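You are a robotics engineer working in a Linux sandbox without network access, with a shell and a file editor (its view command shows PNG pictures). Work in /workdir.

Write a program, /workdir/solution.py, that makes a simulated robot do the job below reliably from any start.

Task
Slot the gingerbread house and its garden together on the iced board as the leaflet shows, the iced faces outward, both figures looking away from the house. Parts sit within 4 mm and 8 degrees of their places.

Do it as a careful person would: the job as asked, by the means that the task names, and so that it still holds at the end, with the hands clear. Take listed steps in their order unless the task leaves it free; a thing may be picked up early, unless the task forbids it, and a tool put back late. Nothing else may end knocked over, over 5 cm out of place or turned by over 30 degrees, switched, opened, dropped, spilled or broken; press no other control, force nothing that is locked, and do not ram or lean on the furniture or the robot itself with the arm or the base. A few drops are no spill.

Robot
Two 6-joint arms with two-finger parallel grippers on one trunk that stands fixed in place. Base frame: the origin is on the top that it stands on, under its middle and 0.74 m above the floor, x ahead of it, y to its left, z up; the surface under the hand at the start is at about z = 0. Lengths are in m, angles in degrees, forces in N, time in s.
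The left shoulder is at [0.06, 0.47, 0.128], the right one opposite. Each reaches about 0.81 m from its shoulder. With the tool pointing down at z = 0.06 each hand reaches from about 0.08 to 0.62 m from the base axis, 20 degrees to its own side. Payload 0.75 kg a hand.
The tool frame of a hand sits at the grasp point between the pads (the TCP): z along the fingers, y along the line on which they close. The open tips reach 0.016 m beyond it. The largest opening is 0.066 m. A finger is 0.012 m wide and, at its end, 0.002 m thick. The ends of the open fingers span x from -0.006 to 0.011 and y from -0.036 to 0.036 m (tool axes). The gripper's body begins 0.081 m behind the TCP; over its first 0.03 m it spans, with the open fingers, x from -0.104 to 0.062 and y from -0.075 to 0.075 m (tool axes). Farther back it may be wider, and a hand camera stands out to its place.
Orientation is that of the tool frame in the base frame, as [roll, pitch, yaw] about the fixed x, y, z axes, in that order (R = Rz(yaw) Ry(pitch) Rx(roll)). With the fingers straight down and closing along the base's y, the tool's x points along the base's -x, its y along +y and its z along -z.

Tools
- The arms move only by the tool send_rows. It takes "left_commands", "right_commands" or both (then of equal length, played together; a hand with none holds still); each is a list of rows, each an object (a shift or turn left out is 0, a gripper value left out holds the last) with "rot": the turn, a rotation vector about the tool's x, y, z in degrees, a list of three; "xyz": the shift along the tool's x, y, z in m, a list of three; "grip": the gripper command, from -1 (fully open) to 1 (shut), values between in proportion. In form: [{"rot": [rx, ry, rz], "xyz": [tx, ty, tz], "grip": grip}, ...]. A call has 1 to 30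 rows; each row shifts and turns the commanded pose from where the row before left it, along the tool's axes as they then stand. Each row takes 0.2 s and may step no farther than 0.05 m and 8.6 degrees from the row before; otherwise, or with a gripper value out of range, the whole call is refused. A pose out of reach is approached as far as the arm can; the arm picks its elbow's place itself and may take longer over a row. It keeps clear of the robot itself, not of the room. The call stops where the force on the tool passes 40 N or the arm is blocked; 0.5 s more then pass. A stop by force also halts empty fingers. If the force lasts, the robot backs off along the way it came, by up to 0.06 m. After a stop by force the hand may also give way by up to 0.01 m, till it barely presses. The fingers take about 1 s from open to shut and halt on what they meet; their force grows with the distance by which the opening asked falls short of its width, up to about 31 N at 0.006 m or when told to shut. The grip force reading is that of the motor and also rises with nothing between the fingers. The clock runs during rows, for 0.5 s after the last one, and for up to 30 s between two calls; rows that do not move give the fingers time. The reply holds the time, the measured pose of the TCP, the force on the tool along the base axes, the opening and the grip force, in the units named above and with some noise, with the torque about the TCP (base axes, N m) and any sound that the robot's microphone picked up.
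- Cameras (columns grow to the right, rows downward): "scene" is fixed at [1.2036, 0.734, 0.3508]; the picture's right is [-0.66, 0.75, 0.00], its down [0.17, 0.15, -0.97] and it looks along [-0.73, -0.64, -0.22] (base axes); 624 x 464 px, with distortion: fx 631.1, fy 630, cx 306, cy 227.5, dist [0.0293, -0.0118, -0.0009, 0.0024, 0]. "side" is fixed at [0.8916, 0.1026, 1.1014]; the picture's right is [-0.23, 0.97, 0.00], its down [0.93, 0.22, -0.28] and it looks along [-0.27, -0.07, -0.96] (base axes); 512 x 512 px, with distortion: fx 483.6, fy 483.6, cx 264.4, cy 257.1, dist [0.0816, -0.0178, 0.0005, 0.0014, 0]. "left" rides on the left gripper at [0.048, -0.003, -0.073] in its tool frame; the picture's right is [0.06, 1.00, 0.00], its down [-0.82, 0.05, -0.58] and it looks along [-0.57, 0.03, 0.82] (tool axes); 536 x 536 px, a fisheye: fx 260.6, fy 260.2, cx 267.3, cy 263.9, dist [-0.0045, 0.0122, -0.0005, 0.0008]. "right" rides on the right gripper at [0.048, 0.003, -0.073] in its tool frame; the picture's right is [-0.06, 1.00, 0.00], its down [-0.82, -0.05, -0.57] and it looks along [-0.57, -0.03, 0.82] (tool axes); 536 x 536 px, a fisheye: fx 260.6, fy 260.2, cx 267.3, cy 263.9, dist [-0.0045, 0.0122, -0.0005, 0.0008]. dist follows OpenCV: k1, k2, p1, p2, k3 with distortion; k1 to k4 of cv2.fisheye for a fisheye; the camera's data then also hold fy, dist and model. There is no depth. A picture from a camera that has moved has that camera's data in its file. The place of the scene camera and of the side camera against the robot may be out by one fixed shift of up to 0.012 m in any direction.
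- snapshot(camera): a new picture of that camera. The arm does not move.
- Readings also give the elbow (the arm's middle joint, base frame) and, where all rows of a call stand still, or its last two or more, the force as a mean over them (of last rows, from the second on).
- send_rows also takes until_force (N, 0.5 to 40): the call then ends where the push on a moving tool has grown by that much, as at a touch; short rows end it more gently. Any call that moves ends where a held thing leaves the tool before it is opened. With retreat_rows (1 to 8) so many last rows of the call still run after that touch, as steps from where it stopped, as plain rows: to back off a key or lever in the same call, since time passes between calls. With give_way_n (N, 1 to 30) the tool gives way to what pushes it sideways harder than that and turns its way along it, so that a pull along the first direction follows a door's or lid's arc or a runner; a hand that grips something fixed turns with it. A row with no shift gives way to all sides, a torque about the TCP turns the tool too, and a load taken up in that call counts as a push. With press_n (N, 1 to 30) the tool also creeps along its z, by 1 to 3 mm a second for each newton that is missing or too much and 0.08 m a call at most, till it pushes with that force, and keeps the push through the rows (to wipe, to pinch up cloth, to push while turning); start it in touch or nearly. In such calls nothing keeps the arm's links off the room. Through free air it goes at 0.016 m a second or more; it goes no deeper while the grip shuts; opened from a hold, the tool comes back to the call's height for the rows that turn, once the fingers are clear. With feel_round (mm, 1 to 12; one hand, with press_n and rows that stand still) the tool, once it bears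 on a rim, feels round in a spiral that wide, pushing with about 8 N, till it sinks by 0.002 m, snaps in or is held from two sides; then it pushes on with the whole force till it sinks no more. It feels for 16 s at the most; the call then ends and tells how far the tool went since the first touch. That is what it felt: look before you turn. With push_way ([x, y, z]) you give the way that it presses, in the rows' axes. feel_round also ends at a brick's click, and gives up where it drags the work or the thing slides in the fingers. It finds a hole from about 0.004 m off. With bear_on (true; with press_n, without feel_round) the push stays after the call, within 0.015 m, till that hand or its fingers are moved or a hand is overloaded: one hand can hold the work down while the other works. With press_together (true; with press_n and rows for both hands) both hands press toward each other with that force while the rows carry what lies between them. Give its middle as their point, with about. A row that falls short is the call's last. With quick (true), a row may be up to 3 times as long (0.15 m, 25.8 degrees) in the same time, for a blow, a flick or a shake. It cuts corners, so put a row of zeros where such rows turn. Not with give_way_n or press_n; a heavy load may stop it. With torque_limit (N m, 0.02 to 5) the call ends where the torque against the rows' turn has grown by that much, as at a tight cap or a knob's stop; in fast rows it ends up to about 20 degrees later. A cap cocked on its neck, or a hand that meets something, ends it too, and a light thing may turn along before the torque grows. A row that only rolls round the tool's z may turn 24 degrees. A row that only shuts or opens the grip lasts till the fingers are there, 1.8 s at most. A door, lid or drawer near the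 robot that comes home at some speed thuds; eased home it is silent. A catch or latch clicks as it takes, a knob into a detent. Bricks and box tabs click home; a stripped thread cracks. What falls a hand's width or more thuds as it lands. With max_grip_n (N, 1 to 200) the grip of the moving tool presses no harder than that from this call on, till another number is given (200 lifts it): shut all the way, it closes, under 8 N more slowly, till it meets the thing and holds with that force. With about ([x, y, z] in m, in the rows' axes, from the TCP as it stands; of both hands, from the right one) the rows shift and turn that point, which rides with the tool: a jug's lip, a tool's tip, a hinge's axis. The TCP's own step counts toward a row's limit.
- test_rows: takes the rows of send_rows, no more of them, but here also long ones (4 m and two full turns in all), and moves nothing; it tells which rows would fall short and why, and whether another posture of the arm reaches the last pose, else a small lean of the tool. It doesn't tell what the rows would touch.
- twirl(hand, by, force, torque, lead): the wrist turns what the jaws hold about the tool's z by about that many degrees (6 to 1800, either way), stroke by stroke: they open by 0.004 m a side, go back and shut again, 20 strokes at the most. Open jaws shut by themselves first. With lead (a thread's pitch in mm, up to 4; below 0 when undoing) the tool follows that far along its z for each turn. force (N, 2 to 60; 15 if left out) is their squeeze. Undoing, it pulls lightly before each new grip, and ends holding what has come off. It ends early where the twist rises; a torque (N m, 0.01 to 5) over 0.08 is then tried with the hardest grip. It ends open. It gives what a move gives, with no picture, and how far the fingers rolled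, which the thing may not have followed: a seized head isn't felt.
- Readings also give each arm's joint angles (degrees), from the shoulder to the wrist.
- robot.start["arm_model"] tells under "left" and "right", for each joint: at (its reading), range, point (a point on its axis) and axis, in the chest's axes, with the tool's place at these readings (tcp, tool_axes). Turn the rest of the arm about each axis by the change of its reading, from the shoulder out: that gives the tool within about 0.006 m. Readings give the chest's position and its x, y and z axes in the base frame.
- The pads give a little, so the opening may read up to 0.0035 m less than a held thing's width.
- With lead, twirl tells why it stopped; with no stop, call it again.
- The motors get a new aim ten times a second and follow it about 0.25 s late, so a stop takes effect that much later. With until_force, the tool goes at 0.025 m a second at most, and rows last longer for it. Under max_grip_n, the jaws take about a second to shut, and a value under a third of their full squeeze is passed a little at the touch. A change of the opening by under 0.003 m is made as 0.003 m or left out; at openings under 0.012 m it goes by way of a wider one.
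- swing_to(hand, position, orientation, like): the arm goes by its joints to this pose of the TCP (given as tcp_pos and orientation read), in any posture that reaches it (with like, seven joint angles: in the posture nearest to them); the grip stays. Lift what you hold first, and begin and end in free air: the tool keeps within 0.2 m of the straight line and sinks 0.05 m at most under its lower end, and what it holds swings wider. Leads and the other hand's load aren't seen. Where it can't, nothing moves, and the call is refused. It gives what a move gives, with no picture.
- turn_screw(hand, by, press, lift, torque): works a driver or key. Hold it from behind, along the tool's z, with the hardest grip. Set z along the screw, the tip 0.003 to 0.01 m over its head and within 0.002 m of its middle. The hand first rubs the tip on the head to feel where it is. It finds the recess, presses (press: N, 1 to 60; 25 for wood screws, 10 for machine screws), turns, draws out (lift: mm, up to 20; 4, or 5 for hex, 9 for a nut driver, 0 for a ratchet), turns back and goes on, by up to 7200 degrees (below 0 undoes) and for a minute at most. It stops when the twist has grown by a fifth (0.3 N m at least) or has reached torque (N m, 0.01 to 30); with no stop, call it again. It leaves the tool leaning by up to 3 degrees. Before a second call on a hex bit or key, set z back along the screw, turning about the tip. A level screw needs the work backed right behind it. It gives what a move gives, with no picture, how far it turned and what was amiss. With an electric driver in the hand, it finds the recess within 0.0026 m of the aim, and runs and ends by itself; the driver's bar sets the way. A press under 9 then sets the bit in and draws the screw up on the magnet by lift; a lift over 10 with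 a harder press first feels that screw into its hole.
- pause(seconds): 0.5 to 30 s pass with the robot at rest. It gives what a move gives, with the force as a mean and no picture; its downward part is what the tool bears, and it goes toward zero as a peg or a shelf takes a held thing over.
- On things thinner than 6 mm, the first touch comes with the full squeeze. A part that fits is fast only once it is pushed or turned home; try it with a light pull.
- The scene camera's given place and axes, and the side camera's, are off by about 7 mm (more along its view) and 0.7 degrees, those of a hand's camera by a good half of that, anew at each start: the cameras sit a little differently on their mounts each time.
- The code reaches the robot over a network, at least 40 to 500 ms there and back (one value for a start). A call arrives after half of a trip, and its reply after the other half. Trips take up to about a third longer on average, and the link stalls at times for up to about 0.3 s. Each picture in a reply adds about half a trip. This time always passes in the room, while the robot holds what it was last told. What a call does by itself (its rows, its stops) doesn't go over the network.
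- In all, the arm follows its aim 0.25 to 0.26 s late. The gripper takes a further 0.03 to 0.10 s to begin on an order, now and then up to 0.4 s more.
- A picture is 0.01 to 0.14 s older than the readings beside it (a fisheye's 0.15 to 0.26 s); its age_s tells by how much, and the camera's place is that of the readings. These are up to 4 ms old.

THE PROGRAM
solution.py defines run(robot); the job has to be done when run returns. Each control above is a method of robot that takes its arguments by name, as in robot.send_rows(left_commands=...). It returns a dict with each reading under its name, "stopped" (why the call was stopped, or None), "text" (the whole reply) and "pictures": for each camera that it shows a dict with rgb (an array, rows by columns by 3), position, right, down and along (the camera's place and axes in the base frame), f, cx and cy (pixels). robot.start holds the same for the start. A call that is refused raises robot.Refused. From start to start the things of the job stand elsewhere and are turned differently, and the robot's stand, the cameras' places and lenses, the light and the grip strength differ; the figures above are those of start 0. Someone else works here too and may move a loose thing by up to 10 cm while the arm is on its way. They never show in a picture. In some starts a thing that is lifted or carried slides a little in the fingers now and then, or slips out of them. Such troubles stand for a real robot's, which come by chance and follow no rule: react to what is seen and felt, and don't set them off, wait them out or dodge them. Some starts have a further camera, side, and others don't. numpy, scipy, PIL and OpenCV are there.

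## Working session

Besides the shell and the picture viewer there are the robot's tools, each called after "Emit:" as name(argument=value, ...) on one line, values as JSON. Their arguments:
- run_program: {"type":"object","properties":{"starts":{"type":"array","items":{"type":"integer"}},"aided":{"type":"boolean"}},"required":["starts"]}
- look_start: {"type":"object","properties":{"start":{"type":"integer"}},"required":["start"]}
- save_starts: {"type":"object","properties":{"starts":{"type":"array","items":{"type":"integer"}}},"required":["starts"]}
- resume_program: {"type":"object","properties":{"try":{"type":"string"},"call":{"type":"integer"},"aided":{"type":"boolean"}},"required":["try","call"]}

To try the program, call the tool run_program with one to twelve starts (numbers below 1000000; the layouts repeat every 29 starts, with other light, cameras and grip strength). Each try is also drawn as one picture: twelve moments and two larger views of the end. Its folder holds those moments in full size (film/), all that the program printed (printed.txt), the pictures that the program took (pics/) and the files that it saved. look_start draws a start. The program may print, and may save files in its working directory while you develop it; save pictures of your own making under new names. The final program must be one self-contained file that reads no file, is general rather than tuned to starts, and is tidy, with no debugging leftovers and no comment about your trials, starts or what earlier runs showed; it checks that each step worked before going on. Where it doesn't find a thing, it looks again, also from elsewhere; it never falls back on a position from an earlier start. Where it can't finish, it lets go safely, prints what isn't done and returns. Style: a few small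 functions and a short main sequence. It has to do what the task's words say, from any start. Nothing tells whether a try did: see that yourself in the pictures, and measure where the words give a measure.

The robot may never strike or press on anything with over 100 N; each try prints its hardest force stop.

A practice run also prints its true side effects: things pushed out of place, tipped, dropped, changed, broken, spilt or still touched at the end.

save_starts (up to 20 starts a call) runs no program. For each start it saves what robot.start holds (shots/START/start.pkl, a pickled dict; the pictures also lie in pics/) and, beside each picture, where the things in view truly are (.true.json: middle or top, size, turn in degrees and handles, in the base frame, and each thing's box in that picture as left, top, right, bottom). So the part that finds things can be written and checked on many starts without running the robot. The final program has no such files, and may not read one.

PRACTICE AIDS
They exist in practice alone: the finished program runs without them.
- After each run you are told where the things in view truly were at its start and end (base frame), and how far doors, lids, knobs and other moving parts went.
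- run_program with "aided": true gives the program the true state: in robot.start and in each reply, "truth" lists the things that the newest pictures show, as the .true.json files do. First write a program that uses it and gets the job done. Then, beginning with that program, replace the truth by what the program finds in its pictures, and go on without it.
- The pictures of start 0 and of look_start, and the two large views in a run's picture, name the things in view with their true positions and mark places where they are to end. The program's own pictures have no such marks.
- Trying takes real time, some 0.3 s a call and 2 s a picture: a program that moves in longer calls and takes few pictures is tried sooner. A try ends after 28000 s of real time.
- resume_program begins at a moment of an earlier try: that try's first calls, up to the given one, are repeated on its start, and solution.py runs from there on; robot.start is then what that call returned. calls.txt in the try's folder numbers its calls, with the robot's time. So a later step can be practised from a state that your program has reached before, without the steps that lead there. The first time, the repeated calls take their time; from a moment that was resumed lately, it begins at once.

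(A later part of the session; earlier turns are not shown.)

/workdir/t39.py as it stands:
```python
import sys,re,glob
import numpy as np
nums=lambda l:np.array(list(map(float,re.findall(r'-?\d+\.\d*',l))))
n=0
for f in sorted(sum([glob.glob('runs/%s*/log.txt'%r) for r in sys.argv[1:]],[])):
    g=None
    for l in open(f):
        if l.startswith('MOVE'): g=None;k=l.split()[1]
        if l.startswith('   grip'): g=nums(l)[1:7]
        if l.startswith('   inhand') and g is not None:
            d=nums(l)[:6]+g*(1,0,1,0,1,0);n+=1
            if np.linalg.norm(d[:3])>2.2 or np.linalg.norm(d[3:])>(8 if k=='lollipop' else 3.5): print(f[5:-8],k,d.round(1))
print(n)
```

Emit:
run_program(starts=[79,53,54,55,56,57,60,67,66,59,63,68])

```text
start 79: the program ran to its end; ended at 2932 s after 1650 calls; force stops 0; side effects: none; picture: runs/035_start79/film.png
truly, at the start (base frame, m): iced house board middle [0.517, 0.051, 0.009], turned -171.0 degrees; chocolate door middle [0.577, -0.156, 0.035], turned 102.0 degrees; door gable middle [0.438, -0.297, 0.058], turned 102.0 degrees; window gable middle [0.384, -0.308, 0.058], turned 102.0 degrees; gingerbread man middle [0.615, 0.3, 0.04], turned 90.0 degrees; sugar snowman middle [0.615, 0.37, 0.038], turned 90.0 degrees; gingerbread wall middle [0.492, -0.286, 0.043], turned 102.0 degrees; lower tree half middle [0.468, -0.173, 0.042], turned 102.0 degrees; upper tree half middle [0.414, -0.185, 0.047], turned 102.0 degrees; gingerbread fence middle [0.545, 0.32, 0.031], turned 90.0 degrees; gingerbread wall middle [0.545, -0.275, 0.043], turned 102.0 degrees; lower tree half middle [0.522, -0.162, 0.042], turned 102.0 degrees; upper tree half middle [0.36, -0.196, 0.047], turned 102.0 degrees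; gingerbread fence middle [0.545, 0.42, 0.031], turned 90.0 degrees; gingerbread roof middle [0.47, 0.335, 0.05], turned 90.0 degrees; red lollipop middle [0.665, 0.473, 0.007], turned -4.0 degrees
truly, at the end (base frame, m): iced house board middle [0.464, 0.084, 0.009], turned -150.0 degrees; chocolate door middle [0.457, 0.095, 0.033], turned 30.0 degrees; door gable middle [0.457, 0.096, 0.068], turned -150.0 degrees; window gable middle [0.499, 0.023, 0.068], turned 30.0 degrees; gingerbread man middle [0.464, 0.157, 0.038], turned -150.0 degrees; sugar snowman middle [0.402, 0.12, 0.036], turned -150.0 degrees; gingerbread wall middle [0.442, 0.038, 0.041], turned -60.0 degrees; lower tree half middle [0.4, -0.022, 0.04], turned 30.0 degrees; upper tree half middle [0.586, 0.087, 0.057], turned 120.0 degrees; gingerbread fence middle [0.501, 0.21, 0.029], turned 30.0 degrees; gingerbread wall middle [0.514, 0.08, 0.041], turned 120.0 degrees; lower tree half middle [0.586, 0.087, 0.04], turned -150.0 degrees; upper tree half middle [0.399, -0.022, 0.057], turned -60.0 degrees; gingerbread fence middle [0.337, 0.115, 0.029], turned 30.0 degrees; gingerbread roof middle [0.509, 0.078, 0.091], turned 120.0 degrees; red lollipop middle [0.361, 0.051, 0.036], turned 75.0 degrees
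The house and its garden are built.
wa S wa do do wi ro S ro ch S lo S lo up up lo loP S ! ! lo sn maP S ma1 fe fe A2.69 ch A0.71 | calls 1650 looks 303 real 3231 cpu 405

start 53: the program ran to its end; ended at 2569 s after 1283 calls; force stops 0; side effects: none; picture: runs/035_start53/film.png
truly, at the start (base frame, m): iced house board middle [0.508, 0.053, 0.009], turned 23.0 degrees; chocolate door middle [0.613, -0.215, 0.035], turned 81.0 degrees; door gable middle [0.432, -0.296, 0.058], turned 81.0 degrees; window gable middle [0.378, -0.287, 0.058], turned 81.0 degrees; gingerbread man middle [0.664, 0.341, 0.04], turned 96.0 degrees; sugar snowman middle [0.657, 0.411, 0.038], turned 96.0 degrees; gingerbread wall middle [0.486, -0.305, 0.043], turned 81.0 degrees; lower tree half middle [0.505, -0.192, 0.042], turned 81.0 degrees; upper tree half middle [0.451, -0.183, 0.047], turned 81.0 degrees; gingerbread fence middle [0.592, 0.354, 0.031], turned 96.0 degrees; gingerbread wall middle [0.54, -0.314, 0.043], turned 81.0 degrees; lower tree half middle [0.559, -0.201, 0.042], turned 81.0 degrees; upper tree half middle [0.397, -0.173, 0.047], turned 81.0 degrees; gingerbread fence middle [0.582, 0.453, 0.031], turned 96.0 degrees; gingerbread roof middle [0.516, 0.361, 0.05], turned 96.0 degrees; red lollipop middle [0.341, 0.419, 0.007], turned 10.0 degrees
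truly, at the end (base frame, m): iced house board middle [0.484, 0.073, 0.009], turned -162.0 degrees; chocolate door middle [0.479, 0.085, 0.033], turned 18.0 degrees; door gable middle [0.479, 0.085, 0.068], turned -162.0 degrees; window gable middle [0.505, 0.005, 0.068], turned 18.0 degrees; gingerbread man middle [0.692, 0.363, 0.04], turned 95.0 degrees; sugar snowman middle [0.685, 0.432, 0.038], turned 95.0 degrees; gingerbread wall middle [0.532, 0.058, 0.041], turned 108.0 degrees; lower tree half middle [0.604, 0.05, 0.04], turned 18.0 degrees; upper tree half middle [0.604, 0.05, 0.057], turned 108.0 degrees; gingerbread fence middle [0.62, 0.376, 0.031], turned 95.0 degrees; gingerbread wall middle [0.453, 0.032, 0.041], turned -72.0 degrees; lower tree half middle [0.399, -0.017, 0.04], turned 18.0 degrees; upper tree half middle [0.398, -0.017, 0.057], turned 108.0 degrees; gingerbread fence middle [0.611, 0.476, 0.031], turned 95.0 degrees; gingerbread roof middle [0.526, 0.054, 0.091], turned 108.0 degrees; red lollipop middle [0.372, 0.062, 0.036], turned 63.0 degrees
Giving up: no grip on the board
Not in place: lollipop, snowman, man, fence, fence
S S wa wa S do do wi S ro S ro S ch lo S lo S up up lo RACK loP S S ! S S ! ! ! ! ! | calls 1283 looks 234 real 2480 cpu 267

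start 54: the program ran to its end; ended at 2539 s after 1431 calls; force stops 0; side effects: none; picture: runs/035_start54/film.png
truly, at the start (base frame, m): iced house board middle [0.528, 0.101, 0.009], turned 165.0 degrees; chocolate door middle [0.616, -0.201, 0.035], turned 85.0 degrees; door gable middle [0.441, -0.295, 0.058], turned 85.0 degrees; window gable middle [0.386, -0.29, 0.058], turned 85.0 degrees; gingerbread man middle [0.61, 0.342, 0.04], turned 96.0 degrees; sugar snowman middle [0.603, 0.411, 0.038], turned 96.0 degrees; gingerbread wall middle [0.496, -0.3, 0.043], turned 85.0 degrees; lower tree half middle [0.507, -0.185, 0.042], turned 85.0 degrees; upper tree half middle [0.452, -0.18, 0.047], turned 85.0 degrees; gingerbread fence middle [0.538, 0.354, 0.031], turned 96.0 degrees; gingerbread wall middle [0.551, -0.305, 0.043], turned 85.0 degrees; lower tree half middle [0.561, -0.191, 0.042], turned 85.0 degrees; upper tree half middle [0.397, -0.175, 0.047], turned 85.0 degrees; gingerbread fence middle [0.528, 0.454, 0.031], turned 96.0 degrees; gingerbread roof middle [0.462, 0.362, 0.05], turned 96.0 degrees; red lollipop middle [0.661, 0.39, 0.007], turned 7.0 degrees
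truly, at the end (base frame, m): iced house board middle [0.483, 0.097, 0.009], turned -152.0 degrees; chocolate door middle [0.477, 0.108, 0.033], turned 28.0 degrees; door gable middle [0.476, 0.108, 0.068], turned -152.0 degrees; window gable middle [0.516, 0.034, 0.068], turned 28.0 degrees; gingerbread man middle [0.486, 0.169, 0.038], turned -152.0 degrees; sugar snowman middle [0.423, 0.135, 0.036], turned -152.0 degrees; gingerbread wall middle [0.46, 0.051, 0.041], turned -62.0 degrees; lower tree half middle [0.416, -0.007, 0.04], turned 28.0 degrees; upper tree half middle [0.416, -0.006, 0.057], turned 118.0 degrees; gingerbread fence middle [0.525, 0.221, 0.029], turned 28.0 degrees; gingerbread wall middle [0.534, 0.091, 0.041], turned 118.0 degrees; lower tree half middle [0.606, 0.095, 0.04], turned -152.0 degrees; upper tree half middle [0.605, 0.096, 0.057], turned 118.0 degrees; gingerbread fence middle [0.357, 0.131, 0.029], turned 28.0 degrees; gingerbread roof middle [0.464, 0.055, 0.091], turned -62.0 degrees; red lollipop middle [0.565, 0.169, 0.036], turned 13.0 degrees
The house and its garden are built.
wa wa S do do wi S ro4 S ro ch S lo S lo S up up lo S lo sn maP S ma fe fe A2.86 ch A0.60 | calls 1431 looks 265 real 2973 cpu 388

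start 55: the program ran to its end; ended at 2946 s after 1596 calls; force stops 0; side effects: none; picture: runs/035_start55/film.png
truly, at the start (base frame, m): iced house board middle [0.462, -0.021, 0.009], turned 95.0 degrees; chocolate door middle [0.551, -0.235, 0.035], turned 93.0 degrees; door gable middle [0.392, -0.354, 0.058], turned 93.0 degrees; window gable middle [0.337, -0.356, 0.058], turned 93.0 degrees; gingerbread man middle [0.565, 0.299, 0.04], turned 94.0 degrees; sugar snowman middle [0.56, 0.369, 0.038], turned 94.0 degrees; gingerbread wall middle [0.447, -0.351, 0.043], turned 93.0 degrees; lower tree half middle [0.441, -0.236, 0.042], turned 93.0 degrees; upper tree half middle [0.386, -0.239, 0.047], turned 93.0 degrees; gingerbread fence middle [0.493, 0.314, 0.031], turned 94.0 degrees; gingerbread wall middle [0.502, -0.348, 0.043], turned 93.0 degrees; lower tree half middle [0.496, -0.233, 0.042], turned 93.0 degrees; upper tree half middle [0.331, -0.242, 0.047], turned 93.0 degrees; gingerbread fence middle [0.486, 0.414, 0.031], turned 94.0 degrees; gingerbread roof middle [0.418, 0.323, 0.05], turned 94.0 degrees; red lollipop middle [0.33, 0.47, 0.007], turned -95.0 degrees
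truly, at the end (base frame, m): iced house board middle [0.445, 0.088, 0.009], turned -167.0 degrees; chocolate door middle [0.442, 0.1, 0.033], turned -167.0 degrees; door gable middle [0.441, 0.1, 0.068], turned -167.0 degrees; window gable middle [0.46, 0.019, 0.068], turned 13.0 degrees; gingerbread man middle [0.466, 0.157, 0.038], turned -167.0 degrees; sugar snowman middle [0.395, 0.14, 0.036], turned -167.0 degrees; gingerbread wall middle [0.492, 0.069, 0.041], turned 103.0 degrees; lower tree half middle [0.563, 0.054, 0.04], turned -167.0 degrees; upper tree half middle [0.352, 0.005, 0.057], turned 103.0 degrees; gingerbread fence middle [0.517, 0.197, 0.029], turned 13.0 degrees; gingerbread wall middle [0.41, 0.049, 0.041], turned -77.0 degrees; lower tree half middle [0.352, 0.005, 0.04], turned 13.0 degrees; upper tree half middle [0.562, 0.054, 0.057], turned 103.0 degrees; gingerbread fence middle [0.332, 0.153, 0.029], turned 13.0 degrees; gingerbread roof middle [0.415, 0.052, 0.091], turned -77.0 degrees; red lollipop middle [0.336, 0.086, 0.036], turned 2.0 degrees
The house and its garden are built.
wa wa do2 do wi S ro S ro ch S lo lo up up lo loP S ! ! loP lo sn S ma fe fe A0.69 | calls 1596 looks 301 real 3448 cpu 538

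start 56: the program ran to its end; ended at 2250 s after 1420 calls; force stops 0; side effects: none; picture: runs/035_start56/film.png
truly, at the start (base frame, m): iced house board middle [0.505, 0.094, 0.009], turned 0.0 degrees; chocolate door middle [0.602, -0.189, 0.035], turned 86.0 degrees; door gable middle [0.43, -0.286, 0.058], turned 86.0 degrees; window gable middle [0.375, -0.282, 0.058], turned 86.0 degrees; gingerbread man middle [0.606, 0.313, 0.04], turned 96.0 degrees; sugar snowman middle [0.599, 0.382, 0.038], turned 96.0 degrees; gingerbread wall middle [0.484, -0.29, 0.043], turned 86.0 degrees; lower tree half middle [0.493, -0.176, 0.042], turned 86.0 degrees; upper tree half middle [0.438, -0.172, 0.047], turned 86.0 degrees; gingerbread fence middle [0.534, 0.326, 0.031], turned 96.0 degrees; gingerbread wall middle [0.539, -0.295, 0.043], turned 86.0 degrees; lower tree half middle [0.548, -0.18, 0.042], turned 86.0 degrees; upper tree half middle [0.383, -0.168, 0.047], turned 86.0 degrees; gingerbread fence middle [0.524, 0.425, 0.031], turned 96.0 degrees; gingerbread roof middle [0.458, 0.333, 0.05], turned 96.0 degrees; red lollipop middle [0.617, 0.255, 0.007], turned -126.0 degrees
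truly, at the end (base frame, m): iced house board middle [0.462, 0.073, 0.009], turned -136.0 degrees; chocolate door middle [0.453, 0.081, 0.033], turned 44.0 degrees; door gable middle [0.453, 0.082, 0.068], turned -136.0 degrees; window gable middle [0.511, 0.022, 0.068], turned 44.0 degrees; gingerbread man middle [0.444, 0.143, 0.038], turned -136.0 degrees; sugar snowman middle [0.392, 0.092, 0.036], turned -136.0 degrees; gingerbread wall middle [0.512, 0.081, 0.041], turned 134.0 degrees; lower tree half middle [0.427, -0.045, 0.04], turned -136.0 degrees; upper tree half middle [0.579, 0.105, 0.057], turned 134.0 degrees; gingerbread fence middle [0.466, 0.203, 0.029], turned 45.0 degrees; gingerbread wall middle [0.453, 0.023, 0.041], turned -46.0 degrees; lower tree half middle [0.58, 0.105, 0.04], turned -136.0 degrees; upper tree half middle [0.426, -0.045, 0.057], turned -46.0 degrees; gingerbread fence middle [0.33, 0.07, 0.029], turned -136.0 degrees; gingerbread roof middle [0.456, 0.028, 0.091], turned -46.0 degrees; red lollipop middle [0.521, 0.164, 0.036], turned -151.0 degrees
The house and its garden are built.
S wa wa S do do wi ro S ro ch lo S lo1 up up lo loP S lo1 sn maP S ma fe fe A4.53 ch A0.66 | calls 1420 looks 261 real 2525 cpu 375

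start 57: the program ran to its end; ended at 2455 s after 1259 calls; force stops 0; side effects: none; picture: runs/035_start57/film.png
truly, at the start (base frame, m): iced house board middle [0.501, -0.07, 0.009], turned -169.0 degrees; chocolate door middle [0.594, -0.299, 0.035], turned 84.0 degrees; door gable middle [0.419, -0.392, 0.058], turned 84.0 degrees; window gable middle [0.365, -0.387, 0.058], turned 84.0 degrees; gingerbread man middle [0.62, 0.234, 0.04], turned 85.0 degrees; sugar snowman middle [0.626, 0.303, 0.038], turned 85.0 degrees; gingerbread wall middle [0.474, -0.397, 0.043], turned 84.0 degrees; lower tree half middle [0.485, -0.283, 0.042], turned 84.0 degrees; upper tree half middle [0.431, -0.278, 0.047], turned 84.0 degrees; gingerbread fence middle [0.552, 0.26, 0.031], turned 85.0 degrees; gingerbread wall middle [0.529, -0.403, 0.043], turned 84.0 degrees; lower tree half middle [0.54, -0.288, 0.042], turned 84.0 degrees; upper tree half middle [0.376, -0.272, 0.047], turned 84.0 degrees; gingerbread fence middle [0.561, 0.359, 0.031], turned 85.0 degrees; gingerbread roof middle [0.479, 0.282, 0.05], turned 85.0 degrees; red lollipop middle [0.667, 0.24, 0.007], turned -9.0 degrees
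truly, at the end (base frame, m): iced house board middle [0.477, 0.032, 0.009], turned -134.0 degrees; chocolate door middle [0.468, 0.041, 0.033], turned 46.0 degrees; door gable middle [0.467, 0.041, 0.068], turned -134.0 degrees; window gable middle [0.527, -0.017, 0.068], turned 46.0 degrees; gingerbread man middle [0.459, 0.102, 0.038], turned -134.0 degrees; sugar snowman middle [0.407, 0.05, 0.036], turned -134.0 degrees; gingerbread wall middle [0.527, 0.041, 0.041], turned 136.0 degrees; lower tree half middle [0.594, 0.067, 0.04], turned -134.0 degrees; upper tree half middle [0.594, 0.067, 0.057], turned 136.0 degrees; gingerbread fence middle [0.479, 0.162, 0.029], turned 46.0 degrees; gingerbread wall middle [0.468, -0.019, 0.041], turned -44.0 degrees; lower tree half middle [0.444, -0.087, 0.04], turned 46.0 degrees; upper tree half middle [0.443, -0.087, 0.057], turned 136.0 degrees; gingerbread fence middle [0.346, 0.028, 0.029], turned 45.0 degrees; gingerbread roof middle [0.522, 0.037, 0.091], turned 136.0 degrees; red lollipop middle [0.533, 0.125, 0.036], turned -29.0 degrees
The house and its garden are built.
wa wa do do wi S ro S ro ch lo S lo up up lo RACK S lo sn maP S ma fe fe A3.72 ch A0.79 | calls 1259 looks 235 real 2117 cpu 199

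start 60: the program ran to its end; ended at 2609 s after 1589 calls; force stops 0; side effects: none; picture: runs/035_start60/film.png
truly, at the start (base frame, m): iced house board middle [0.525, 0.064, 0.009], turned 88.0 degrees; chocolate door middle [0.592, -0.161, 0.035], turned 98.0 degrees; door gable middle [0.443, -0.292, 0.058], turned 98.0 degrees; window gable middle [0.388, -0.299, 0.058], turned 98.0 degrees; gingerbread man middle [0.643, 0.294, 0.04], turned 80.0 degrees; sugar snowman middle [0.655, 0.363, 0.038], turned 80.0 degrees; gingerbread wall middle [0.497, -0.285, 0.043], turned 98.0 degrees; lower tree half middle [0.482, -0.171, 0.042], turned 98.0 degrees; upper tree half middle [0.427, -0.178, 0.047], turned 98.0 degrees; gingerbread fence middle [0.577, 0.325, 0.031], turned 80.0 degrees; gingerbread wall middle [0.552, -0.278, 0.043], turned 98.0 degrees; lower tree half middle [0.536, -0.164, 0.042], turned 98.0 degrees; upper tree half middle [0.373, -0.185, 0.047], turned 98.0 degrees; gingerbread fence middle [0.594, 0.424, 0.031], turned 80.0 degrees; gingerbread roof middle [0.506, 0.353, 0.05], turned 80.0 degrees; red lollipop middle [0.647, 0.487, 0.006], turned 89.0 degrees
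truly, at the end (base frame, m): iced house board middle [0.439, 0.081, 0.009], turned -152.0 degrees; chocolate door middle [0.433, 0.091, 0.033], turned 28.0 degrees; door gable middle [0.432, 0.092, 0.068], turned -152.0 degrees; window gable middle [0.472, 0.018, 0.068], turned 28.0 degrees; gingerbread man middle [0.442, 0.153, 0.038], turned -151.0 degrees; sugar snowman middle [0.378, 0.118, 0.036], turned -152.0 degrees; gingerbread wall middle [0.416, 0.035, 0.041], turned -62.0 degrees; lower tree half middle [0.372, -0.023, 0.04], turned 28.0 degrees; upper tree half middle [0.561, 0.08, 0.057], turned 118.0 degrees; gingerbread fence middle [0.313, 0.114, 0.029], turned 29.0 degrees; gingerbread wall middle [0.49, 0.075, 0.041], turned 118.0 degrees; lower tree half middle [0.562, 0.079, 0.04], turned 28.0 degrees; upper tree half middle [0.371, -0.023, 0.057], turned 117.0 degrees; gingerbread fence middle [0.48, 0.205, 0.029], turned 28.0 degrees; gingerbread roof middle [0.421, 0.038, 0.091], turned -62.0 degrees; red lollipop middle [0.52, 0.153, 0.036], turned 74.0 degrees
The house and its garden are built.
S wa wa do1P S do do do wi ro S ro ch S lo S S lo up up lo RACK loP lo RACK sn1 maP S ma fe fe A3.18 ch A0.50 | calls 1589 looks 288 real 3016 cpu 431

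start 67: the program ran to its end; ended at 2741 s after 1448 calls; force stops 0; side effects: none; picture: runs/035_start67/film.png
truly, at the start (base frame, m): iced house board middle [0.529, 0.062, 0.009], turned -99.0 degrees; chocolate door middle [0.597, -0.166, 0.035], turned 94.0 degrees; door gable middle [0.44, -0.287, 0.058], turned 94.0 degrees; window gable middle [0.385, -0.291, 0.058], turned 94.0 degrees; gingerbread man middle [0.626, 0.341, 0.04], turned 103.0 degrees; sugar snowman middle [0.611, 0.409, 0.038], turned 103.0 degrees; gingerbread wall middle [0.495, -0.283, 0.043], turned 94.0 degrees; lower tree half middle [0.487, -0.169, 0.042], turned 94.0 degrees; upper tree half middle [0.432, -0.173, 0.047], turned 94.0 degrees; gingerbread fence middle [0.553, 0.345, 0.031], turned 103.0 degrees; gingerbread wall middle [0.55, -0.279, 0.043], turned 94.0 degrees; lower tree half middle [0.542, -0.165, 0.042], turned 94.0 degrees; upper tree half middle [0.377, -0.177, 0.047], turned 94.0 degrees; gingerbread fence middle [0.531, 0.443, 0.031], turned 103.0 degrees; gingerbread roof middle [0.477, 0.343, 0.05], turned 103.0 degrees; red lollipop middle [0.379, 0.485, 0.006], turned -43.0 degrees
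truly, at the end (base frame, m): iced house board middle [0.474, 0.114, 0.009], turned -136.0 degrees; chocolate door middle [0.465, 0.123, 0.033], turned 44.0 degrees; door gable middle [0.465, 0.124, 0.068], turned -136.0 degrees; window gable middle [0.523, 0.063, 0.068], turned 44.0 degrees; gingerbread man middle [0.458, 0.185, 0.038], turned -136.0 degrees; sugar snowman middle [0.405, 0.134, 0.036], turned -136.0 degrees; gingerbread wall middle [0.464, 0.064, 0.041], turned -46.0 degrees; lower tree half middle [0.593, 0.145, 0.04], turned -136.0 degrees; upper tree half middle [0.592, 0.145, 0.057], turned 134.0 degrees; gingerbread fence middle [0.48, 0.244, 0.029], turned 44.0 degrees; gingerbread wall middle [0.524, 0.122, 0.041], turned 134.0 degrees; lower tree half middle [0.437, -0.004, 0.04], turned 44.0 degrees; upper tree half middle [0.436, -0.004, 0.057], turned 134.0 degrees; gingerbread fence middle [0.343, 0.113, 0.029], turned -136.0 degrees; gingerbread roof middle [0.467, 0.069, 0.091], turned -46.0 degrees; red lollipop middle [0.378, 0.055, 0.036], turned -61.0 degrees
The house and its garden are built.
S wa wa doP S do do wi ro S ro ch lo S lo S up up lo RACK loP lo sn maP S ma fe fe A5.12 ch A0.69 | calls 1448 looks 269 real 2935 cpu 378

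start 66: the program ran to its end; ended at 2620 s after 1418 calls; force stops 0; side effects: none; picture: runs/035_start66/film.png
truly, at the start (base frame, m): iced house board middle [0.529, -0.045, 0.009], turned -46.0 degrees; chocolate door middle [0.574, -0.291, 0.035], turned 94.0 degrees; door gable middle [0.418, -0.413, 0.058], turned 94.0 degrees; window gable middle [0.363, -0.417, 0.058], turned 94.0 degrees; gingerbread man middle [0.591, 0.198, 0.04], turned 76.0 degrees; sugar snowman middle [0.609, 0.266, 0.038], turned 76.0 degrees; gingerbread wall middle [0.473, -0.409, 0.043], turned 94.0 degrees; lower tree half middle [0.464, -0.295, 0.042], turned 94.0 degrees; upper tree half middle [0.409, -0.299, 0.047], turned 94.0 degrees; gingerbread fence middle [0.528, 0.235, 0.031], turned 76.0 degrees; gingerbread wall middle [0.528, -0.405, 0.043], turned 94.0 degrees; lower tree half middle [0.519, -0.291, 0.042], turned 94.0 degrees; upper tree half middle [0.355, -0.303, 0.047], turned 94.0 degrees; gingerbread fence middle [0.553, 0.332, 0.031], turned 76.0 degrees; gingerbread roof middle [0.46, 0.268, 0.05], turned 76.0 degrees; red lollipop middle [0.66, 0.375, 0.006], turned -104.0 degrees
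truly, at the end (base frame, m): iced house board middle [0.452, -0.016, 0.009], turned -138.0 degrees; chocolate door middle [0.443, -0.007, 0.033], turned -138.0 degrees; door gable middle [0.442, -0.007, 0.068], turned -138.0 degrees; window gable middle [0.499, -0.069, 0.068], turned 42.0 degrees; gingerbread man middle [0.437, 0.055, 0.038], turned -138.0 degrees; sugar snowman middle [0.383, 0.006, 0.036], turned -138.0 degrees; gingerbread wall middle [0.502, -0.01, 0.041], turned 132.0 degrees; lower tree half middle [0.571, 0.012, 0.04], turned -138.0 degrees; upper tree half middle [0.41, -0.133, 0.057], turned 132.0 degrees; gingerbread fence middle [0.463, 0.115, 0.029], turned 42.0 degrees; gingerbread wall middle [0.44, -0.066, 0.041], turned -48.0 degrees; lower tree half middle [0.411, -0.133, 0.04], turned 42.0 degrees; upper tree half middle [0.57, 0.012, 0.057], turned -48.0 degrees; gingerbread fence middle [0.321, -0.013, 0.029], turned 42.0 degrees; gingerbread roof middle [0.443, -0.061, 0.091], turned -48.0 degrees; red lollipop middle [0.353, -0.071, 0.036], turned 117.0 degrees
The house and its garden are built.
wa wa1 S do do S wi ro ro1 S ch lo S lo up up lo RACK S lo sn maP S ma fe fe A2.51 ch A0.67 | calls 1418 looks 261 real 2442 cpu 224

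start 59: the program ran to its end; ended at 2914 s after 1612 calls; force stops 0; side effects: none; picture: runs/035_start59/film.png
truly, at the start (base frame, m): iced house board middle [0.54, 0.036, 0.009], turned -100.0 degrees; chocolate door middle [0.581, -0.2, 0.035], turned 89.0 degrees; door gable middle [0.414, -0.307, 0.058], turned 89.0 degrees; window gable middle [0.359, -0.306, 0.058], turned 89.0 degrees; gingerbread man middle [0.607, 0.272, 0.04], turned 78.0 degrees; sugar snowman middle [0.621, 0.341, 0.038], turned 78.0 degrees; gingerbread wall middle [0.469, -0.308, 0.043], turned 89.0 degrees; lower tree half middle [0.471, -0.193, 0.042], turned 89.0 degrees; upper tree half middle [0.416, -0.192, 0.047], turned 89.0 degrees; gingerbread fence middle [0.543, 0.306, 0.031], turned 78.0 degrees; gingerbread wall middle [0.524, -0.309, 0.043], turned 89.0 degrees; lower tree half middle [0.526, -0.194, 0.042], turned 89.0 degrees; upper tree half middle [0.361, -0.191, 0.047], turned 89.0 degrees; gingerbread fence middle [0.563, 0.404, 0.031], turned 78.0 degrees; gingerbread roof middle [0.472, 0.336, 0.05], turned 78.0 degrees; red lollipop middle [0.658, 0.238, 0.007], turned 59.0 degrees
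truly, at the end (base frame, m): iced house board middle [0.476, 0.061, 0.009], turned -134.0 degrees; chocolate door middle [0.467, 0.071, 0.033], turned 46.0 degrees; door gable middle [0.466, 0.07, 0.068], turned -134.0 degrees; window gable middle [0.526, 0.012, 0.068], turned 46.0 degrees; gingerbread man middle [0.457, 0.131, 0.038], turned -134.0 degrees; sugar snowman middle [0.405, 0.079, 0.036], turned -134.0 degrees; gingerbread wall middle [0.526, 0.071, 0.041], turned 136.0 degrees; lower tree half middle [0.443, -0.057, 0.04], turned -134.0 degrees; upper tree half middle [0.592, 0.096, 0.057], turned 136.0 degrees; gingerbread fence middle [0.345, 0.057, 0.029], turned -134.0 degrees; gingerbread wall middle [0.467, 0.011, 0.041], turned -44.0 degrees; lower tree half middle [0.593, 0.096, 0.04], turned -134.0 degrees; upper tree half middle [0.443, -0.057, 0.057], turned 136.0 degrees; gingerbread fence middle [0.477, 0.192, 0.029], turned 45.0 degrees; gingerbread roof middle [0.47, 0.016, 0.091], turned -44.0 degrees; red lollipop middle [0.382, -0.001, 0.036], turned 151.0 degrees
The house and its garden are built.
S wa wa S do do2 wi ro ro ch lo S lo S up up loP lo ! lo ! loP S lo ! RACK sn2 S ma fe fe1 A1.76 ch A0.78 | calls 1612 looks 295 real 3235 cpu 449

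start 63: the program ran to its end; ended at 2752 s after 1416 calls; force stops 0; side effects: none; picture: runs/035_start63/film.png
truly, at the start (base frame, m): iced house board middle [0.507, -0.025, 0.009], turned 18.0 degrees; chocolate door middle [0.617, -0.305, 0.035], turned 90.0 degrees; door gable middle [0.453, -0.415, 0.058], turned 90.0 degrees; window gable middle [0.398, -0.415, 0.058], turned 90.0 degrees; gingerbread man middle [0.613, 0.247, 0.04], turned 98.0 degrees; sugar snowman middle [0.603, 0.316, 0.038], turned 98.0 degrees; gingerbread wall middle [0.508, -0.415, 0.043], turned 90.0 degrees; lower tree half middle [0.507, -0.3, 0.042], turned 90.0 degrees; upper tree half middle [0.452, -0.3, 0.047], turned 90.0 degrees; gingerbread fence middle [0.541, 0.257, 0.031], turned 98.0 degrees; gingerbread wall middle [0.563, -0.415, 0.043], turned 90.0 degrees; lower tree half middle [0.562, -0.3, 0.042], turned 90.0 degrees; upper tree half middle [0.397, -0.3, 0.047], turned 90.0 degrees; gingerbread fence middle [0.527, 0.356, 0.031], turned 98.0 degrees; gingerbread roof middle [0.464, 0.262, 0.05], turned 98.0 degrees; red lollipop middle [0.575, 0.194, 0.007], turned -73.0 degrees
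truly, at the end (base frame, m): iced house board middle [0.474, 0.031, 0.009], turned -135.0 degrees; chocolate door middle [0.464, 0.04, 0.033], turned -136.0 degrees; door gable middle [0.463, 0.04, 0.068], turned -135.0 degrees; window gable middle [0.522, -0.02, 0.068], turned 45.0 degrees; gingerbread man middle [0.457, 0.101, 0.038], turned -136.0 degrees; sugar snowman middle [0.404, 0.05, 0.036], turned -135.0 degrees; gingerbread wall middle [0.524, 0.039, 0.041], turned 135.0 degrees; lower tree half middle [0.592, 0.064, 0.04], turned -135.0 degrees; upper tree half middle [0.437, -0.087, 0.057], turned -47.0 degrees; gingerbread fence middle [0.478, 0.161, 0.029], turned 44.0 degrees; gingerbread wall middle [0.464, -0.019, 0.041], turned -45.0 degrees; lower tree half middle [0.438, -0.087, 0.04], turned 45.0 degrees; upper tree half middle [0.591, 0.064, 0.057], turned 135.0 degrees; gingerbread fence middle [0.343, 0.028, 0.029], turned -136.0 degrees; gingerbread roof middle [0.518, 0.036, 0.091], turned 135.0 degrees; red lollipop middle [0.533, 0.122, 0.036], turned 90.0 degrees
The house and its garden are built.
! S wa wa do do wi S S ro S ro1 ch S lo lo up up lo ! S ! RACK lo sn maP S ma fe fe A0.72 | calls 1416 looks 261 real 2547 cpu 274

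start 68: the program ran to its end; ended at 3328 s after 1966 calls; force stops 0; side effects: none; picture: runs/035_start68/film.png
truly, at the start (base frame, m): iced house board middle [0.547, 0.022, 0.009], turned 72.0 degrees; chocolate door middle [0.583, -0.215, 0.035], turned 87.0 degrees; door gable middle [0.411, -0.315, 0.058], turned 87.0 degrees; window gable middle [0.357, -0.312, 0.058], turned 87.0 degrees; gingerbread man middle [0.637, 0.275, 0.04], turned 82.0 degrees; sugar snowman middle [0.647, 0.344, 0.038], turned 82.0 degrees; gingerbread wall middle [0.466, -0.318, 0.043], turned 87.0 degrees; lower tree half middle [0.473, -0.204, 0.042], turned 87.0 degrees; upper tree half middle [0.418, -0.2, 0.047], turned 87.0 degrees; gingerbread fence middle [0.57, 0.305, 0.031], turned 82.0 degrees; gingerbread wall middle [0.521, -0.322, 0.043], turned 87.0 degrees; lower tree half middle [0.528, -0.207, 0.042], turned 87.0 degrees; upper tree half middle [0.363, -0.197, 0.047], turned 87.0 degrees; gingerbread fence middle [0.584, 0.404, 0.031], turned 82.0 degrees; gingerbread roof middle [0.498, 0.33, 0.05], turned 82.0 degrees; red lollipop middle [0.422, 0.496, 0.007], turned -66.0 degrees
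truly, at the end (base frame, m): iced house board middle [0.461, 0.065, 0.009], turned -136.0 degrees; chocolate door middle [0.452, 0.073, 0.033], turned -136.0 degrees; door gable middle [0.452, 0.074, 0.068], turned -136.0 degrees; window gable middle [0.511, 0.014, 0.068], turned 44.0 degrees; gingerbread man middle [0.444, 0.134, 0.038], turned -136.0 degrees; sugar snowman middle [0.392, 0.085, 0.036], turned -136.0 degrees; gingerbread wall middle [0.451, 0.014, 0.041], turned -46.0 degrees; lower tree half middle [0.579, 0.097, 0.04], turned 44.0 degrees; upper tree half middle [0.579, 0.097, 0.057], turned 134.0 degrees; gingerbread fence middle [0.33, 0.062, 0.029], turned 44.0 degrees; gingerbread wall middle [0.511, 0.073, 0.041], turned 134.0 degrees; lower tree half middle [0.425, -0.054, 0.04], turned 44.0 degrees; upper tree half middle [0.424, -0.054, 0.057], turned -46.0 degrees; gingerbread fence middle [0.466, 0.195, 0.029], turned 44.0 degrees; gingerbread roof middle [0.506, 0.069, 0.091], turned 135.0 degrees; red lollipop middle [0.366, 0.004, 0.036], turned 59.0 degrees
The house and its garden are built.
! S wa wa do do wi S S ro1 S ro1 RACK S S ch S S lo S S S S S lo up up ! lo ! ! ! ! ! RACK ! S lo RACK sn maP S ma fe fe A2.75 ch ch A0.76 | calls 1966 looks 371 real 3741 cpu 780
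```

```bash
cd /workdir; for s in 79 53 54 55 56 57 60 67 66 59 63 68; do echo "== $s"; grep -E "^(TROUBLE|EVENT|FIND)" runs/035_start$s/log.txt | cut -c1-130 | uniq -w 40; done; python t39.py 035
```

```text
== 79
TROUBLE the lollipop is not seen where it should be call 1123 confirm <let_go <carry_out <advance <fill <attempt
FIND lollipop True [570.1 130.7  27.1] y [-1.0, 0.09, -0.0] z [0.09, 0.99, 0.06] on board
TROUBLE the lollipop is not seen where it should be call 1195 confirm <let_go <carry_out <advance <fill <attempt
FIND lollipop True [579.2 112.9  26.3] y [-0.88, 0.47, -0.02] z [0.47, 0.88, 0.08] on board
== 53
TROUBLE the lollipop is not seen where it should be call 1213 let_go <carry_out <advance <fill <attempt
FIND lollipop True [548.8  94.9  26.7] y [0.58, 0.82, -0.0] z [0.78, -0.55, 0.29] on board
TROUBLE no grip on the board call 1276 plan_stroke <stroke <advance <fill <attempt
TROUBLE no grip on the board call 1277 plan_stroke <stroke <advance <fill <attempt
TROUBLE no grip on the board call 1278 plan_stroke <stroke <advance <fill <attempt
TROUBLE no grip on the board call 1279 plan_stroke <stroke <advance <fill <attempt
TROUBLE no grip on the board call 1280 plan_stroke <stroke <advance <fill <attempt
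== 54
== 55
TROUBLE the lollipop does not go into its place call 1157 fit <carry_out <advance <fill <attempt
TROUBLE the lollipop is not seen where it should be call 1221 confirm <let_go <carry_out <advance <fill <attempt
FIND lollipop True [609.3  60.4   7.8] y [-0.82, 0.57, 0.01] z [0.55, 0.79, -0.27] on None
== 56
== 57
== 60
== 67
== 66
== 59
TROUBLE the lollipop is not seen where it should be call 995 grip <take <carry_out <advance <fill <attempt
FIND lollipop True [423.5 131.2  57.3] y [-0.9, -0.42, -0.09] z [-0.12, 0.03, 0.99] on board
EVENT call 1080 ["right hand out of reach, approached as far as the arm can: row 6 (row 6: the arm would meet the robot's body; sh
TROUBLE the right arm fell short call 1081 send <drive <travel <go <watch <bring <carry_out <advance <fill <attempt
TROUBLE the left rack has moved call 1213 grip <stroke <make_room <advance <fill <attempt
== 63
TROUBLE a pose is out of the right arm's reach call 98 posture <glide <drag <stroke <advance <fill <attempt
TROUBLE the left rack is not seen where it should be call 965 grip <stroke <make_room <advance <fill <attempt
FIND left rack True [494.5 301.8  19.8] y [-0.99, -0.14, 0.0] z [0.0, 0.0, 1.0] on None
TROUBLE no way to bring the lollipop to its place call 1016 advance <fill <attempt
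== 68
FIND leaflet True [310.3  37.9  -0. ] y [-0.98, 0.18, -0.0] z [-0.0, -0.0, 1.0] on None
TROUBLE the board is not seen where it should be call 97 grip <stroke <advance <fill <attempt
FIND board True [480.9  47.5  18.1] y [-0.95, 0.32, 0.0] z [0.0, -0.0, 1.0] on None
FIND leaflet True [325.4 196.3   0.4] y [-0.99, 0.13, -0.0] z [-0.0, 0.0, 1.0] on None
FIND leaflet True [295.  121.2   0.3] y [-0.98, 0.2, 0.0] z [0.0, 0.0, 1.0] on None
TROUBLE the lollipop is not seen where it should be call 1167 study <fill <attempt
FIND lollipop True [420.8 548.6   9.5] y [-0.65, 0.76, 0.0] z [0.76, 0.64, 0.15] on None
TROUBLE the lollipop is not seen where it should be call 1274 confirm <<genexpr> <take <carry_out <advance <fill <attempt
FIND lollipop True [382.8 436.6   6.7] y [0.95, -0.16, 0.26] z [0.14, -0.51, -0.85] on None
EVENT call 1316 ['stopped in row 1 (left hand): the held thing left the tool; the commanded pose is now the measured one']
TROUBLE the left arm stopped: stopped in row 1 (left hand): the held thing left the tool; the commanded pose is now the measured o
TROUBLE the lollipop is not seen where it should be call 1338 study <fill <attempt
FIND lollipop True [383.8 412.4   8.8] y [-0.29, -0.96, -0.0] z [-0.95, 0.29, 0.12] on None
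TROUBLE no way to bring the lollipop to its place call 1359 advance <fill <attempt
TROUBLE the lollipop has moved call 1381 grip <take <carry_out <advance <fill <attempt
TROUBLE the lollipop is not seen where it should be call 1432 study <fill <attempt
FIND lollipop True [333.4 367.2   9. ] y [-0.47, -0.88, 0.01] z [-0.87, 0.46, 0.15] on None
035_start54 roof [ 0.2  0.2 -0.5 -0.3  3.6 -0.2]
035_start54 upper [-1.  -0.2  1.   0.3  5.3 -0.2]
035_start55 door [-0.7  0.3 -2.2  0.  -0.4  0. ]
035_start55 roof [-2.7  0.6 -0.8 -0.2  0.2  0.3]
035_start55 chimney [ 0.4  0.6 -2.8 -1.  -0.1 -0.4]
035_start55 lollipop [-3.6  0.6  1.8  0.7  0.4  3.3]
035_start56 chimney [-2.6 -0.1 -1.  -0.8 -1.1  0.3]
035_start57 door [-0.2  0.  -2.4 -0.   0.3 -0. ]
035_start59 door [ 2.6  0.1  3.2  0.5 -4.3 -0.2]
035_start59 lower [-1.7  0.2  3.5  0.1  2.2  0.3]
035_start59 lollipop [-0.2  0.3 -2.5 -0.2  0.2  0.1]
035_start60 door [ 0.3  0.1 -2.3  0.   1.2  0. ]
035_start60 fence [-0.1  0.1  3.7 -0.1 -0.6  0.1]
035_start66 lollipop [-0.1  0.2 -2.6 -0.1 -0.4 -1.2]
035_start67 lollipop [ 1.   0.5 -2.2  0.8 -0.9 -0.9]
035_start68 window [0.4 0.1 3.7 0.3 1.  0. ]
035_start68 roof [ 0.3  0.1 -0.4 -0.8 -3.7 -0.2]
035_start68 chimney [ 0.5 -0.1  1.3 -0.5 -3.9  0.2]
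035_start68 snowman [ 1.5  0.   2.1  0.  -1.   0. ]
035_start68 fence [-0.1  0.1  4.7  0.  -0.7 -0. ]
035_start79 roof [ 0.6  0.3 -2.1 -0.2  0.1  0. ]
035_start79 roof [ 1.1  0.4 -0.3 -1.  -6.3 -0.1]
035_start79 lollipop [-0.2  2.5  0.3  9.3  0.1 -7.1]
246
```

```bash
cd /workdir; grep -v "^    \|^   look\|inhand\|release" runs/035_start53/log.txt | tail -32 | cut -c1-150; echo; grep -v "^    \|^   look\|inhand\|release\|grip" runs/035_start68/log.txt | grep -E "STROKE|stroke|TROUBLE|MOVE|STUDY" | sed -n '14,75p' | cut -c1-110
```

```text
STUDY [616.2 289.4   7.8] axis [0.99, -0.11, 0.13]
MOVE lollipop left cost 1.8 width 20 lean 90 tip 0 grasp at [-13.    2.2  -2. ] board (493,27,136) call 1026 t 2010 STOPOVER
   grip lollipop w 17.7 err [-0.6 0.9 3.1 | -0.2 -0.2 0.0] q [ -17.8   47.    57.    -0.7   68.9 -147.2]
DONE lollipop misses 0 seen at [1.7 -4.5 0.6 | 2.7 0.5 -0.1] misfit 0.66
STUDY [369.1 363.3   7.1] axis [-0.99, 0.03, 0.14]
STROKE board (493,27,136) to [465. 100. 195.] n 17 call 1077
   grip board w 15.7 err [-0.4 -0.2 -0.9 | 0.1 -0.1 -0.2] q [-32.8  27.7  92.8  -9.4  38.   14.4]
   stroke end (487,37,177)
STROKE board (487,37,177) to [465. 100. 195.] n 10 call 1115
   grip board w 15.4 err [-0.3 -0.7 0.5 | 0.2 0.1 -0.2] q [-50.6  21.4 103.4  22.1  42.8 -65.5]
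   stroke end (470,71,195)
MOVE lollipop left cost 1.3 width 20 lean 62 tip -11 grasp at [12.8 -1.3  3.7] board (470,71,195) call 1142 t 2231 
   grip lollipop w 17.1 err [-0.2 -0.2 1.0 | 0.0 0.4 -0.3] q [-29.1   1.7 135.7  31.4  33.1 -74.5]
TROUBLE the lollipop is not seen where it should be call 1213 let_go <carry_out <advance <fill <attempt
FIND lollipop True [548.8  94.9  26.7] y [0.58, 0.82, -0.0] z [0.78, -0.55, 0.29] on board
STROKE board (471,74,194) to [ 470.   90. -120.] n 13 call 1224
   grip board w 15.7 err [0.0 -0.8 -0.5 | 0.1 0.1 -0.2] q [-53.5  20.6 102.8  15.2  52.7 -79.5]
   stroke end (490,77,193)
STROKE board (490,77,193) to [ 470.   90. -120.] n 11 call 1252
   grip board w 15.4 err [-0.5 -0.5 0.8 | 0.3 0.0 -0.2] q [-53.8  20.9 104.6  25.5  48.9 -85.7]
   stroke end (488,75,198)
STROKE board (488,75,198) to [ 470.   90. -120.] n 10 call 1276
TROUBLE no grip on the board call 1276 plan_stroke <stroke <advance <fill <attempt
STROKE board (488,75,198) to [ 470.   90. -120.] n 10 call 1277
TROUBLE no grip on the board call 1277 plan_stroke <stroke <advance <fill <attempt
STROKE board (488,75,198) to [ 470.   90. -120.] n 10 call 1278
TROUBLE no grip on the board call 1278 plan_stroke <stroke <advance <fill <attempt
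STROKE board (488,75,198) to [ 470.   90. -120.] n 10 call 1279
TROUBLE no grip on the board call 1279 plan_stroke <stroke <advance <fill <attempt
STROKE board (488,75,198) to [ 470.   90. -120.] n 10 call 1280
TROUBLE no grip on the board call 1280 plan_stroke <stroke <advance <fill <attempt
STROKE board (488,75,198) to [ 470.   90. -120.] n 10 call 1281

STROKE board (499,60,195) to [ 475.   90. -195.] n 9 call 520
   stroke end (478,86,162)
MOVE roof left cost 1.5 width 6 lean 38 tip 0 grasp at [67.  0.  3.] board (478,86,162) call 551 t 858 
STROKE left rack (535,361,82) to [535.  398.   81.9] n 5 call 616
   stroke end (535,399,82)
STROKE board (479,88,162) to [475.  80. 105.] n 16 call 647
   stroke end (524,87,142)
STROKE board (524,87,142) to [475.  80. 105.] n 11 call 675
   stroke end (486,84,105)
MOVE chimney left cost 1.2 width 30 lean 30 tip 0 grasp at [-0. -0. 36.] board (486,84,105) call 706 t 1084 
STROKE board (486,83,105) to [485.   0. 150.] n 15 call 747
   stroke end (497,40,150)
STROKE board (497,40,150) to [485.   0. 150.] n 5 call 780
   stroke end (482,3,151)
MOVE lower tree right cost 0.2 width 6 lean 15 tip 11 grasp at [ 4.  0. 32.] board (482,3,151) call 811 t 1206
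STROKE board (482,2,150) to [485.  20. 120.] n 10 call 859
   stroke end (511,26,136)
STROKE board (511,26,136) to [485.  20. 120.] n 7 call 893
   stroke end (508,27,137)
STROKE board (508,27,137) to [485.  20. 120.] n 7 call 915
   stroke end (503,27,138)
STROKE board (503,27,138) to [485.  20. 120.] n 6 call 940
   stroke end (509,25,135)
STROKE board (509,25,135) to [485.  20. 120.] n 6 call 963
   stroke end (487,18,119)
MOVE lower tree right cost 0.1 width 6 lean 15 tip 11 grasp at [ 4.  0. 38.] board (487,18,119) call 993 t 145
MOVE upper tree right cost 1.7 width 6 lean 30 tip 0 grasp at [16.  0. 36.] board (486,18,119) call 1037 t 152
MOVE upper tree right cost 1.1 width 6 lean 23 tip 0 grasp at [-14.   0.  36.] board (486,18,119) call 1095 t 
STUDY [383.4 435.8   7.2] axis [0.45, -0.75, -0.49]
TROUBLE the lollipop is not seen where it should be call 1167 study <fill <attempt
STUDY [382.5 438.    6.3] axis [0.45, 0.59, -0.67]
STUDY [420.9 548.2   8.8] axis [0.75, 0.64, 0.16]
MOVE lollipop left cost 1.2 width 20 lean 53 tip 11 grasp at [11.9 -2.1  5.7] board (486,19,119) call 1200 t 1
STUDY [382.4 433.8   7.9] axis [-0.22, -0.57, -0.79]
MOVE lollipop left cost 2.4 width 4 lean 90 tip 0 grasp at [-13.   0. -35.] board (486,18,119) call 1263 t 249
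TROUBLE the lollipop is not seen where it should be call 1274 confirm <<genexpr> <take <carry_out <advance <fi
STUDY [382.4 437.7   5.8] axis [0.02, 0.94, 0.35]
STROKE board (486,18,119) to [445.  70. 165.] n 13 call 1295
TROUBLE the left arm stopped: stopped in row 1 (left hand): the held thing left the tool; the commanded pose i
TROUBLE the lollipop is not seen where it should be call 1338 study <fill <attempt
STUDY [384.5 412.8   7.8] axis [-0.18, -0.97, 0.15]
STROKE left rack (534,401,82) to [572.  361.   81.9] n 5 call 1359
TROUBLE no way to bring the lollipop to its place call 1359 advance <fill <attempt
STUDY [384.5 412.6  10.5] axis [0.56, 0.41, -0.72]
MOVE lollipop left cost 2.2 width 4 lean 90 tip 0 grasp at [-13.   0. -27.] board (453,31,136) call 1372 t 289
STUDY [383.5 412.6   8.5] axis [-0.12, 0.92, -0.38]
STROKE left rack (534,402,82) to [572.  361.   81.9] n 5 call 1394
   stroke end (574,364,83)
TROUBLE the lollipop is not seen where it should be call 1432 study <fill <attempt
STUDY [333.5 367.1   9.3] axis [-0.87, 0.46, 0.16]
STROKE board (452,31,136) to [440.  75. 165.] n 11 call 1453
   stroke end (446,79,168)
MOVE lollipop left cost 1.3 width 20 lean 62 tip 11 grasp at [-9.1 -8.2  5.3] board (446,79,168) call 1481 t 3
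STROKE left rack (575,363,82) to [498.  361.   81.9] n 8 call 1524
   stroke end (497,361,82)
MOVE snowman left cost 2.0 width 6 lean 30 tip 11 grasp at [ 3.  0. 47.] board (446,80,168) call 1550 t 3154 
MOVE man left cost 0.3 width 6 lean 23 tip 11 grasp at [ 6.  0. 41.] board (446,80,168) call 1591 t 3225 STOPO
STROKE board (446,80,168) to [460.  65. 225.] n 15 call 1642
   stroke end (458,65,224)
MOVE man left cost 1.1 width 6 lean 38 tip 11 grasp at [-9.  0. 41.] board (458,65,224) call 1677 t 3377 
MOVE fence left cost 0.0 width 6 lean 0 tip -11 grasp at [ 4.  0. 23.] board (459,65,224) call 1724 t 3442 
MOVE fence left cost 0.1 width 6 lean 15 tip -11 grasp at [ 4.  0. 23.] board (458,66,224) call 1770 t 3502 
```

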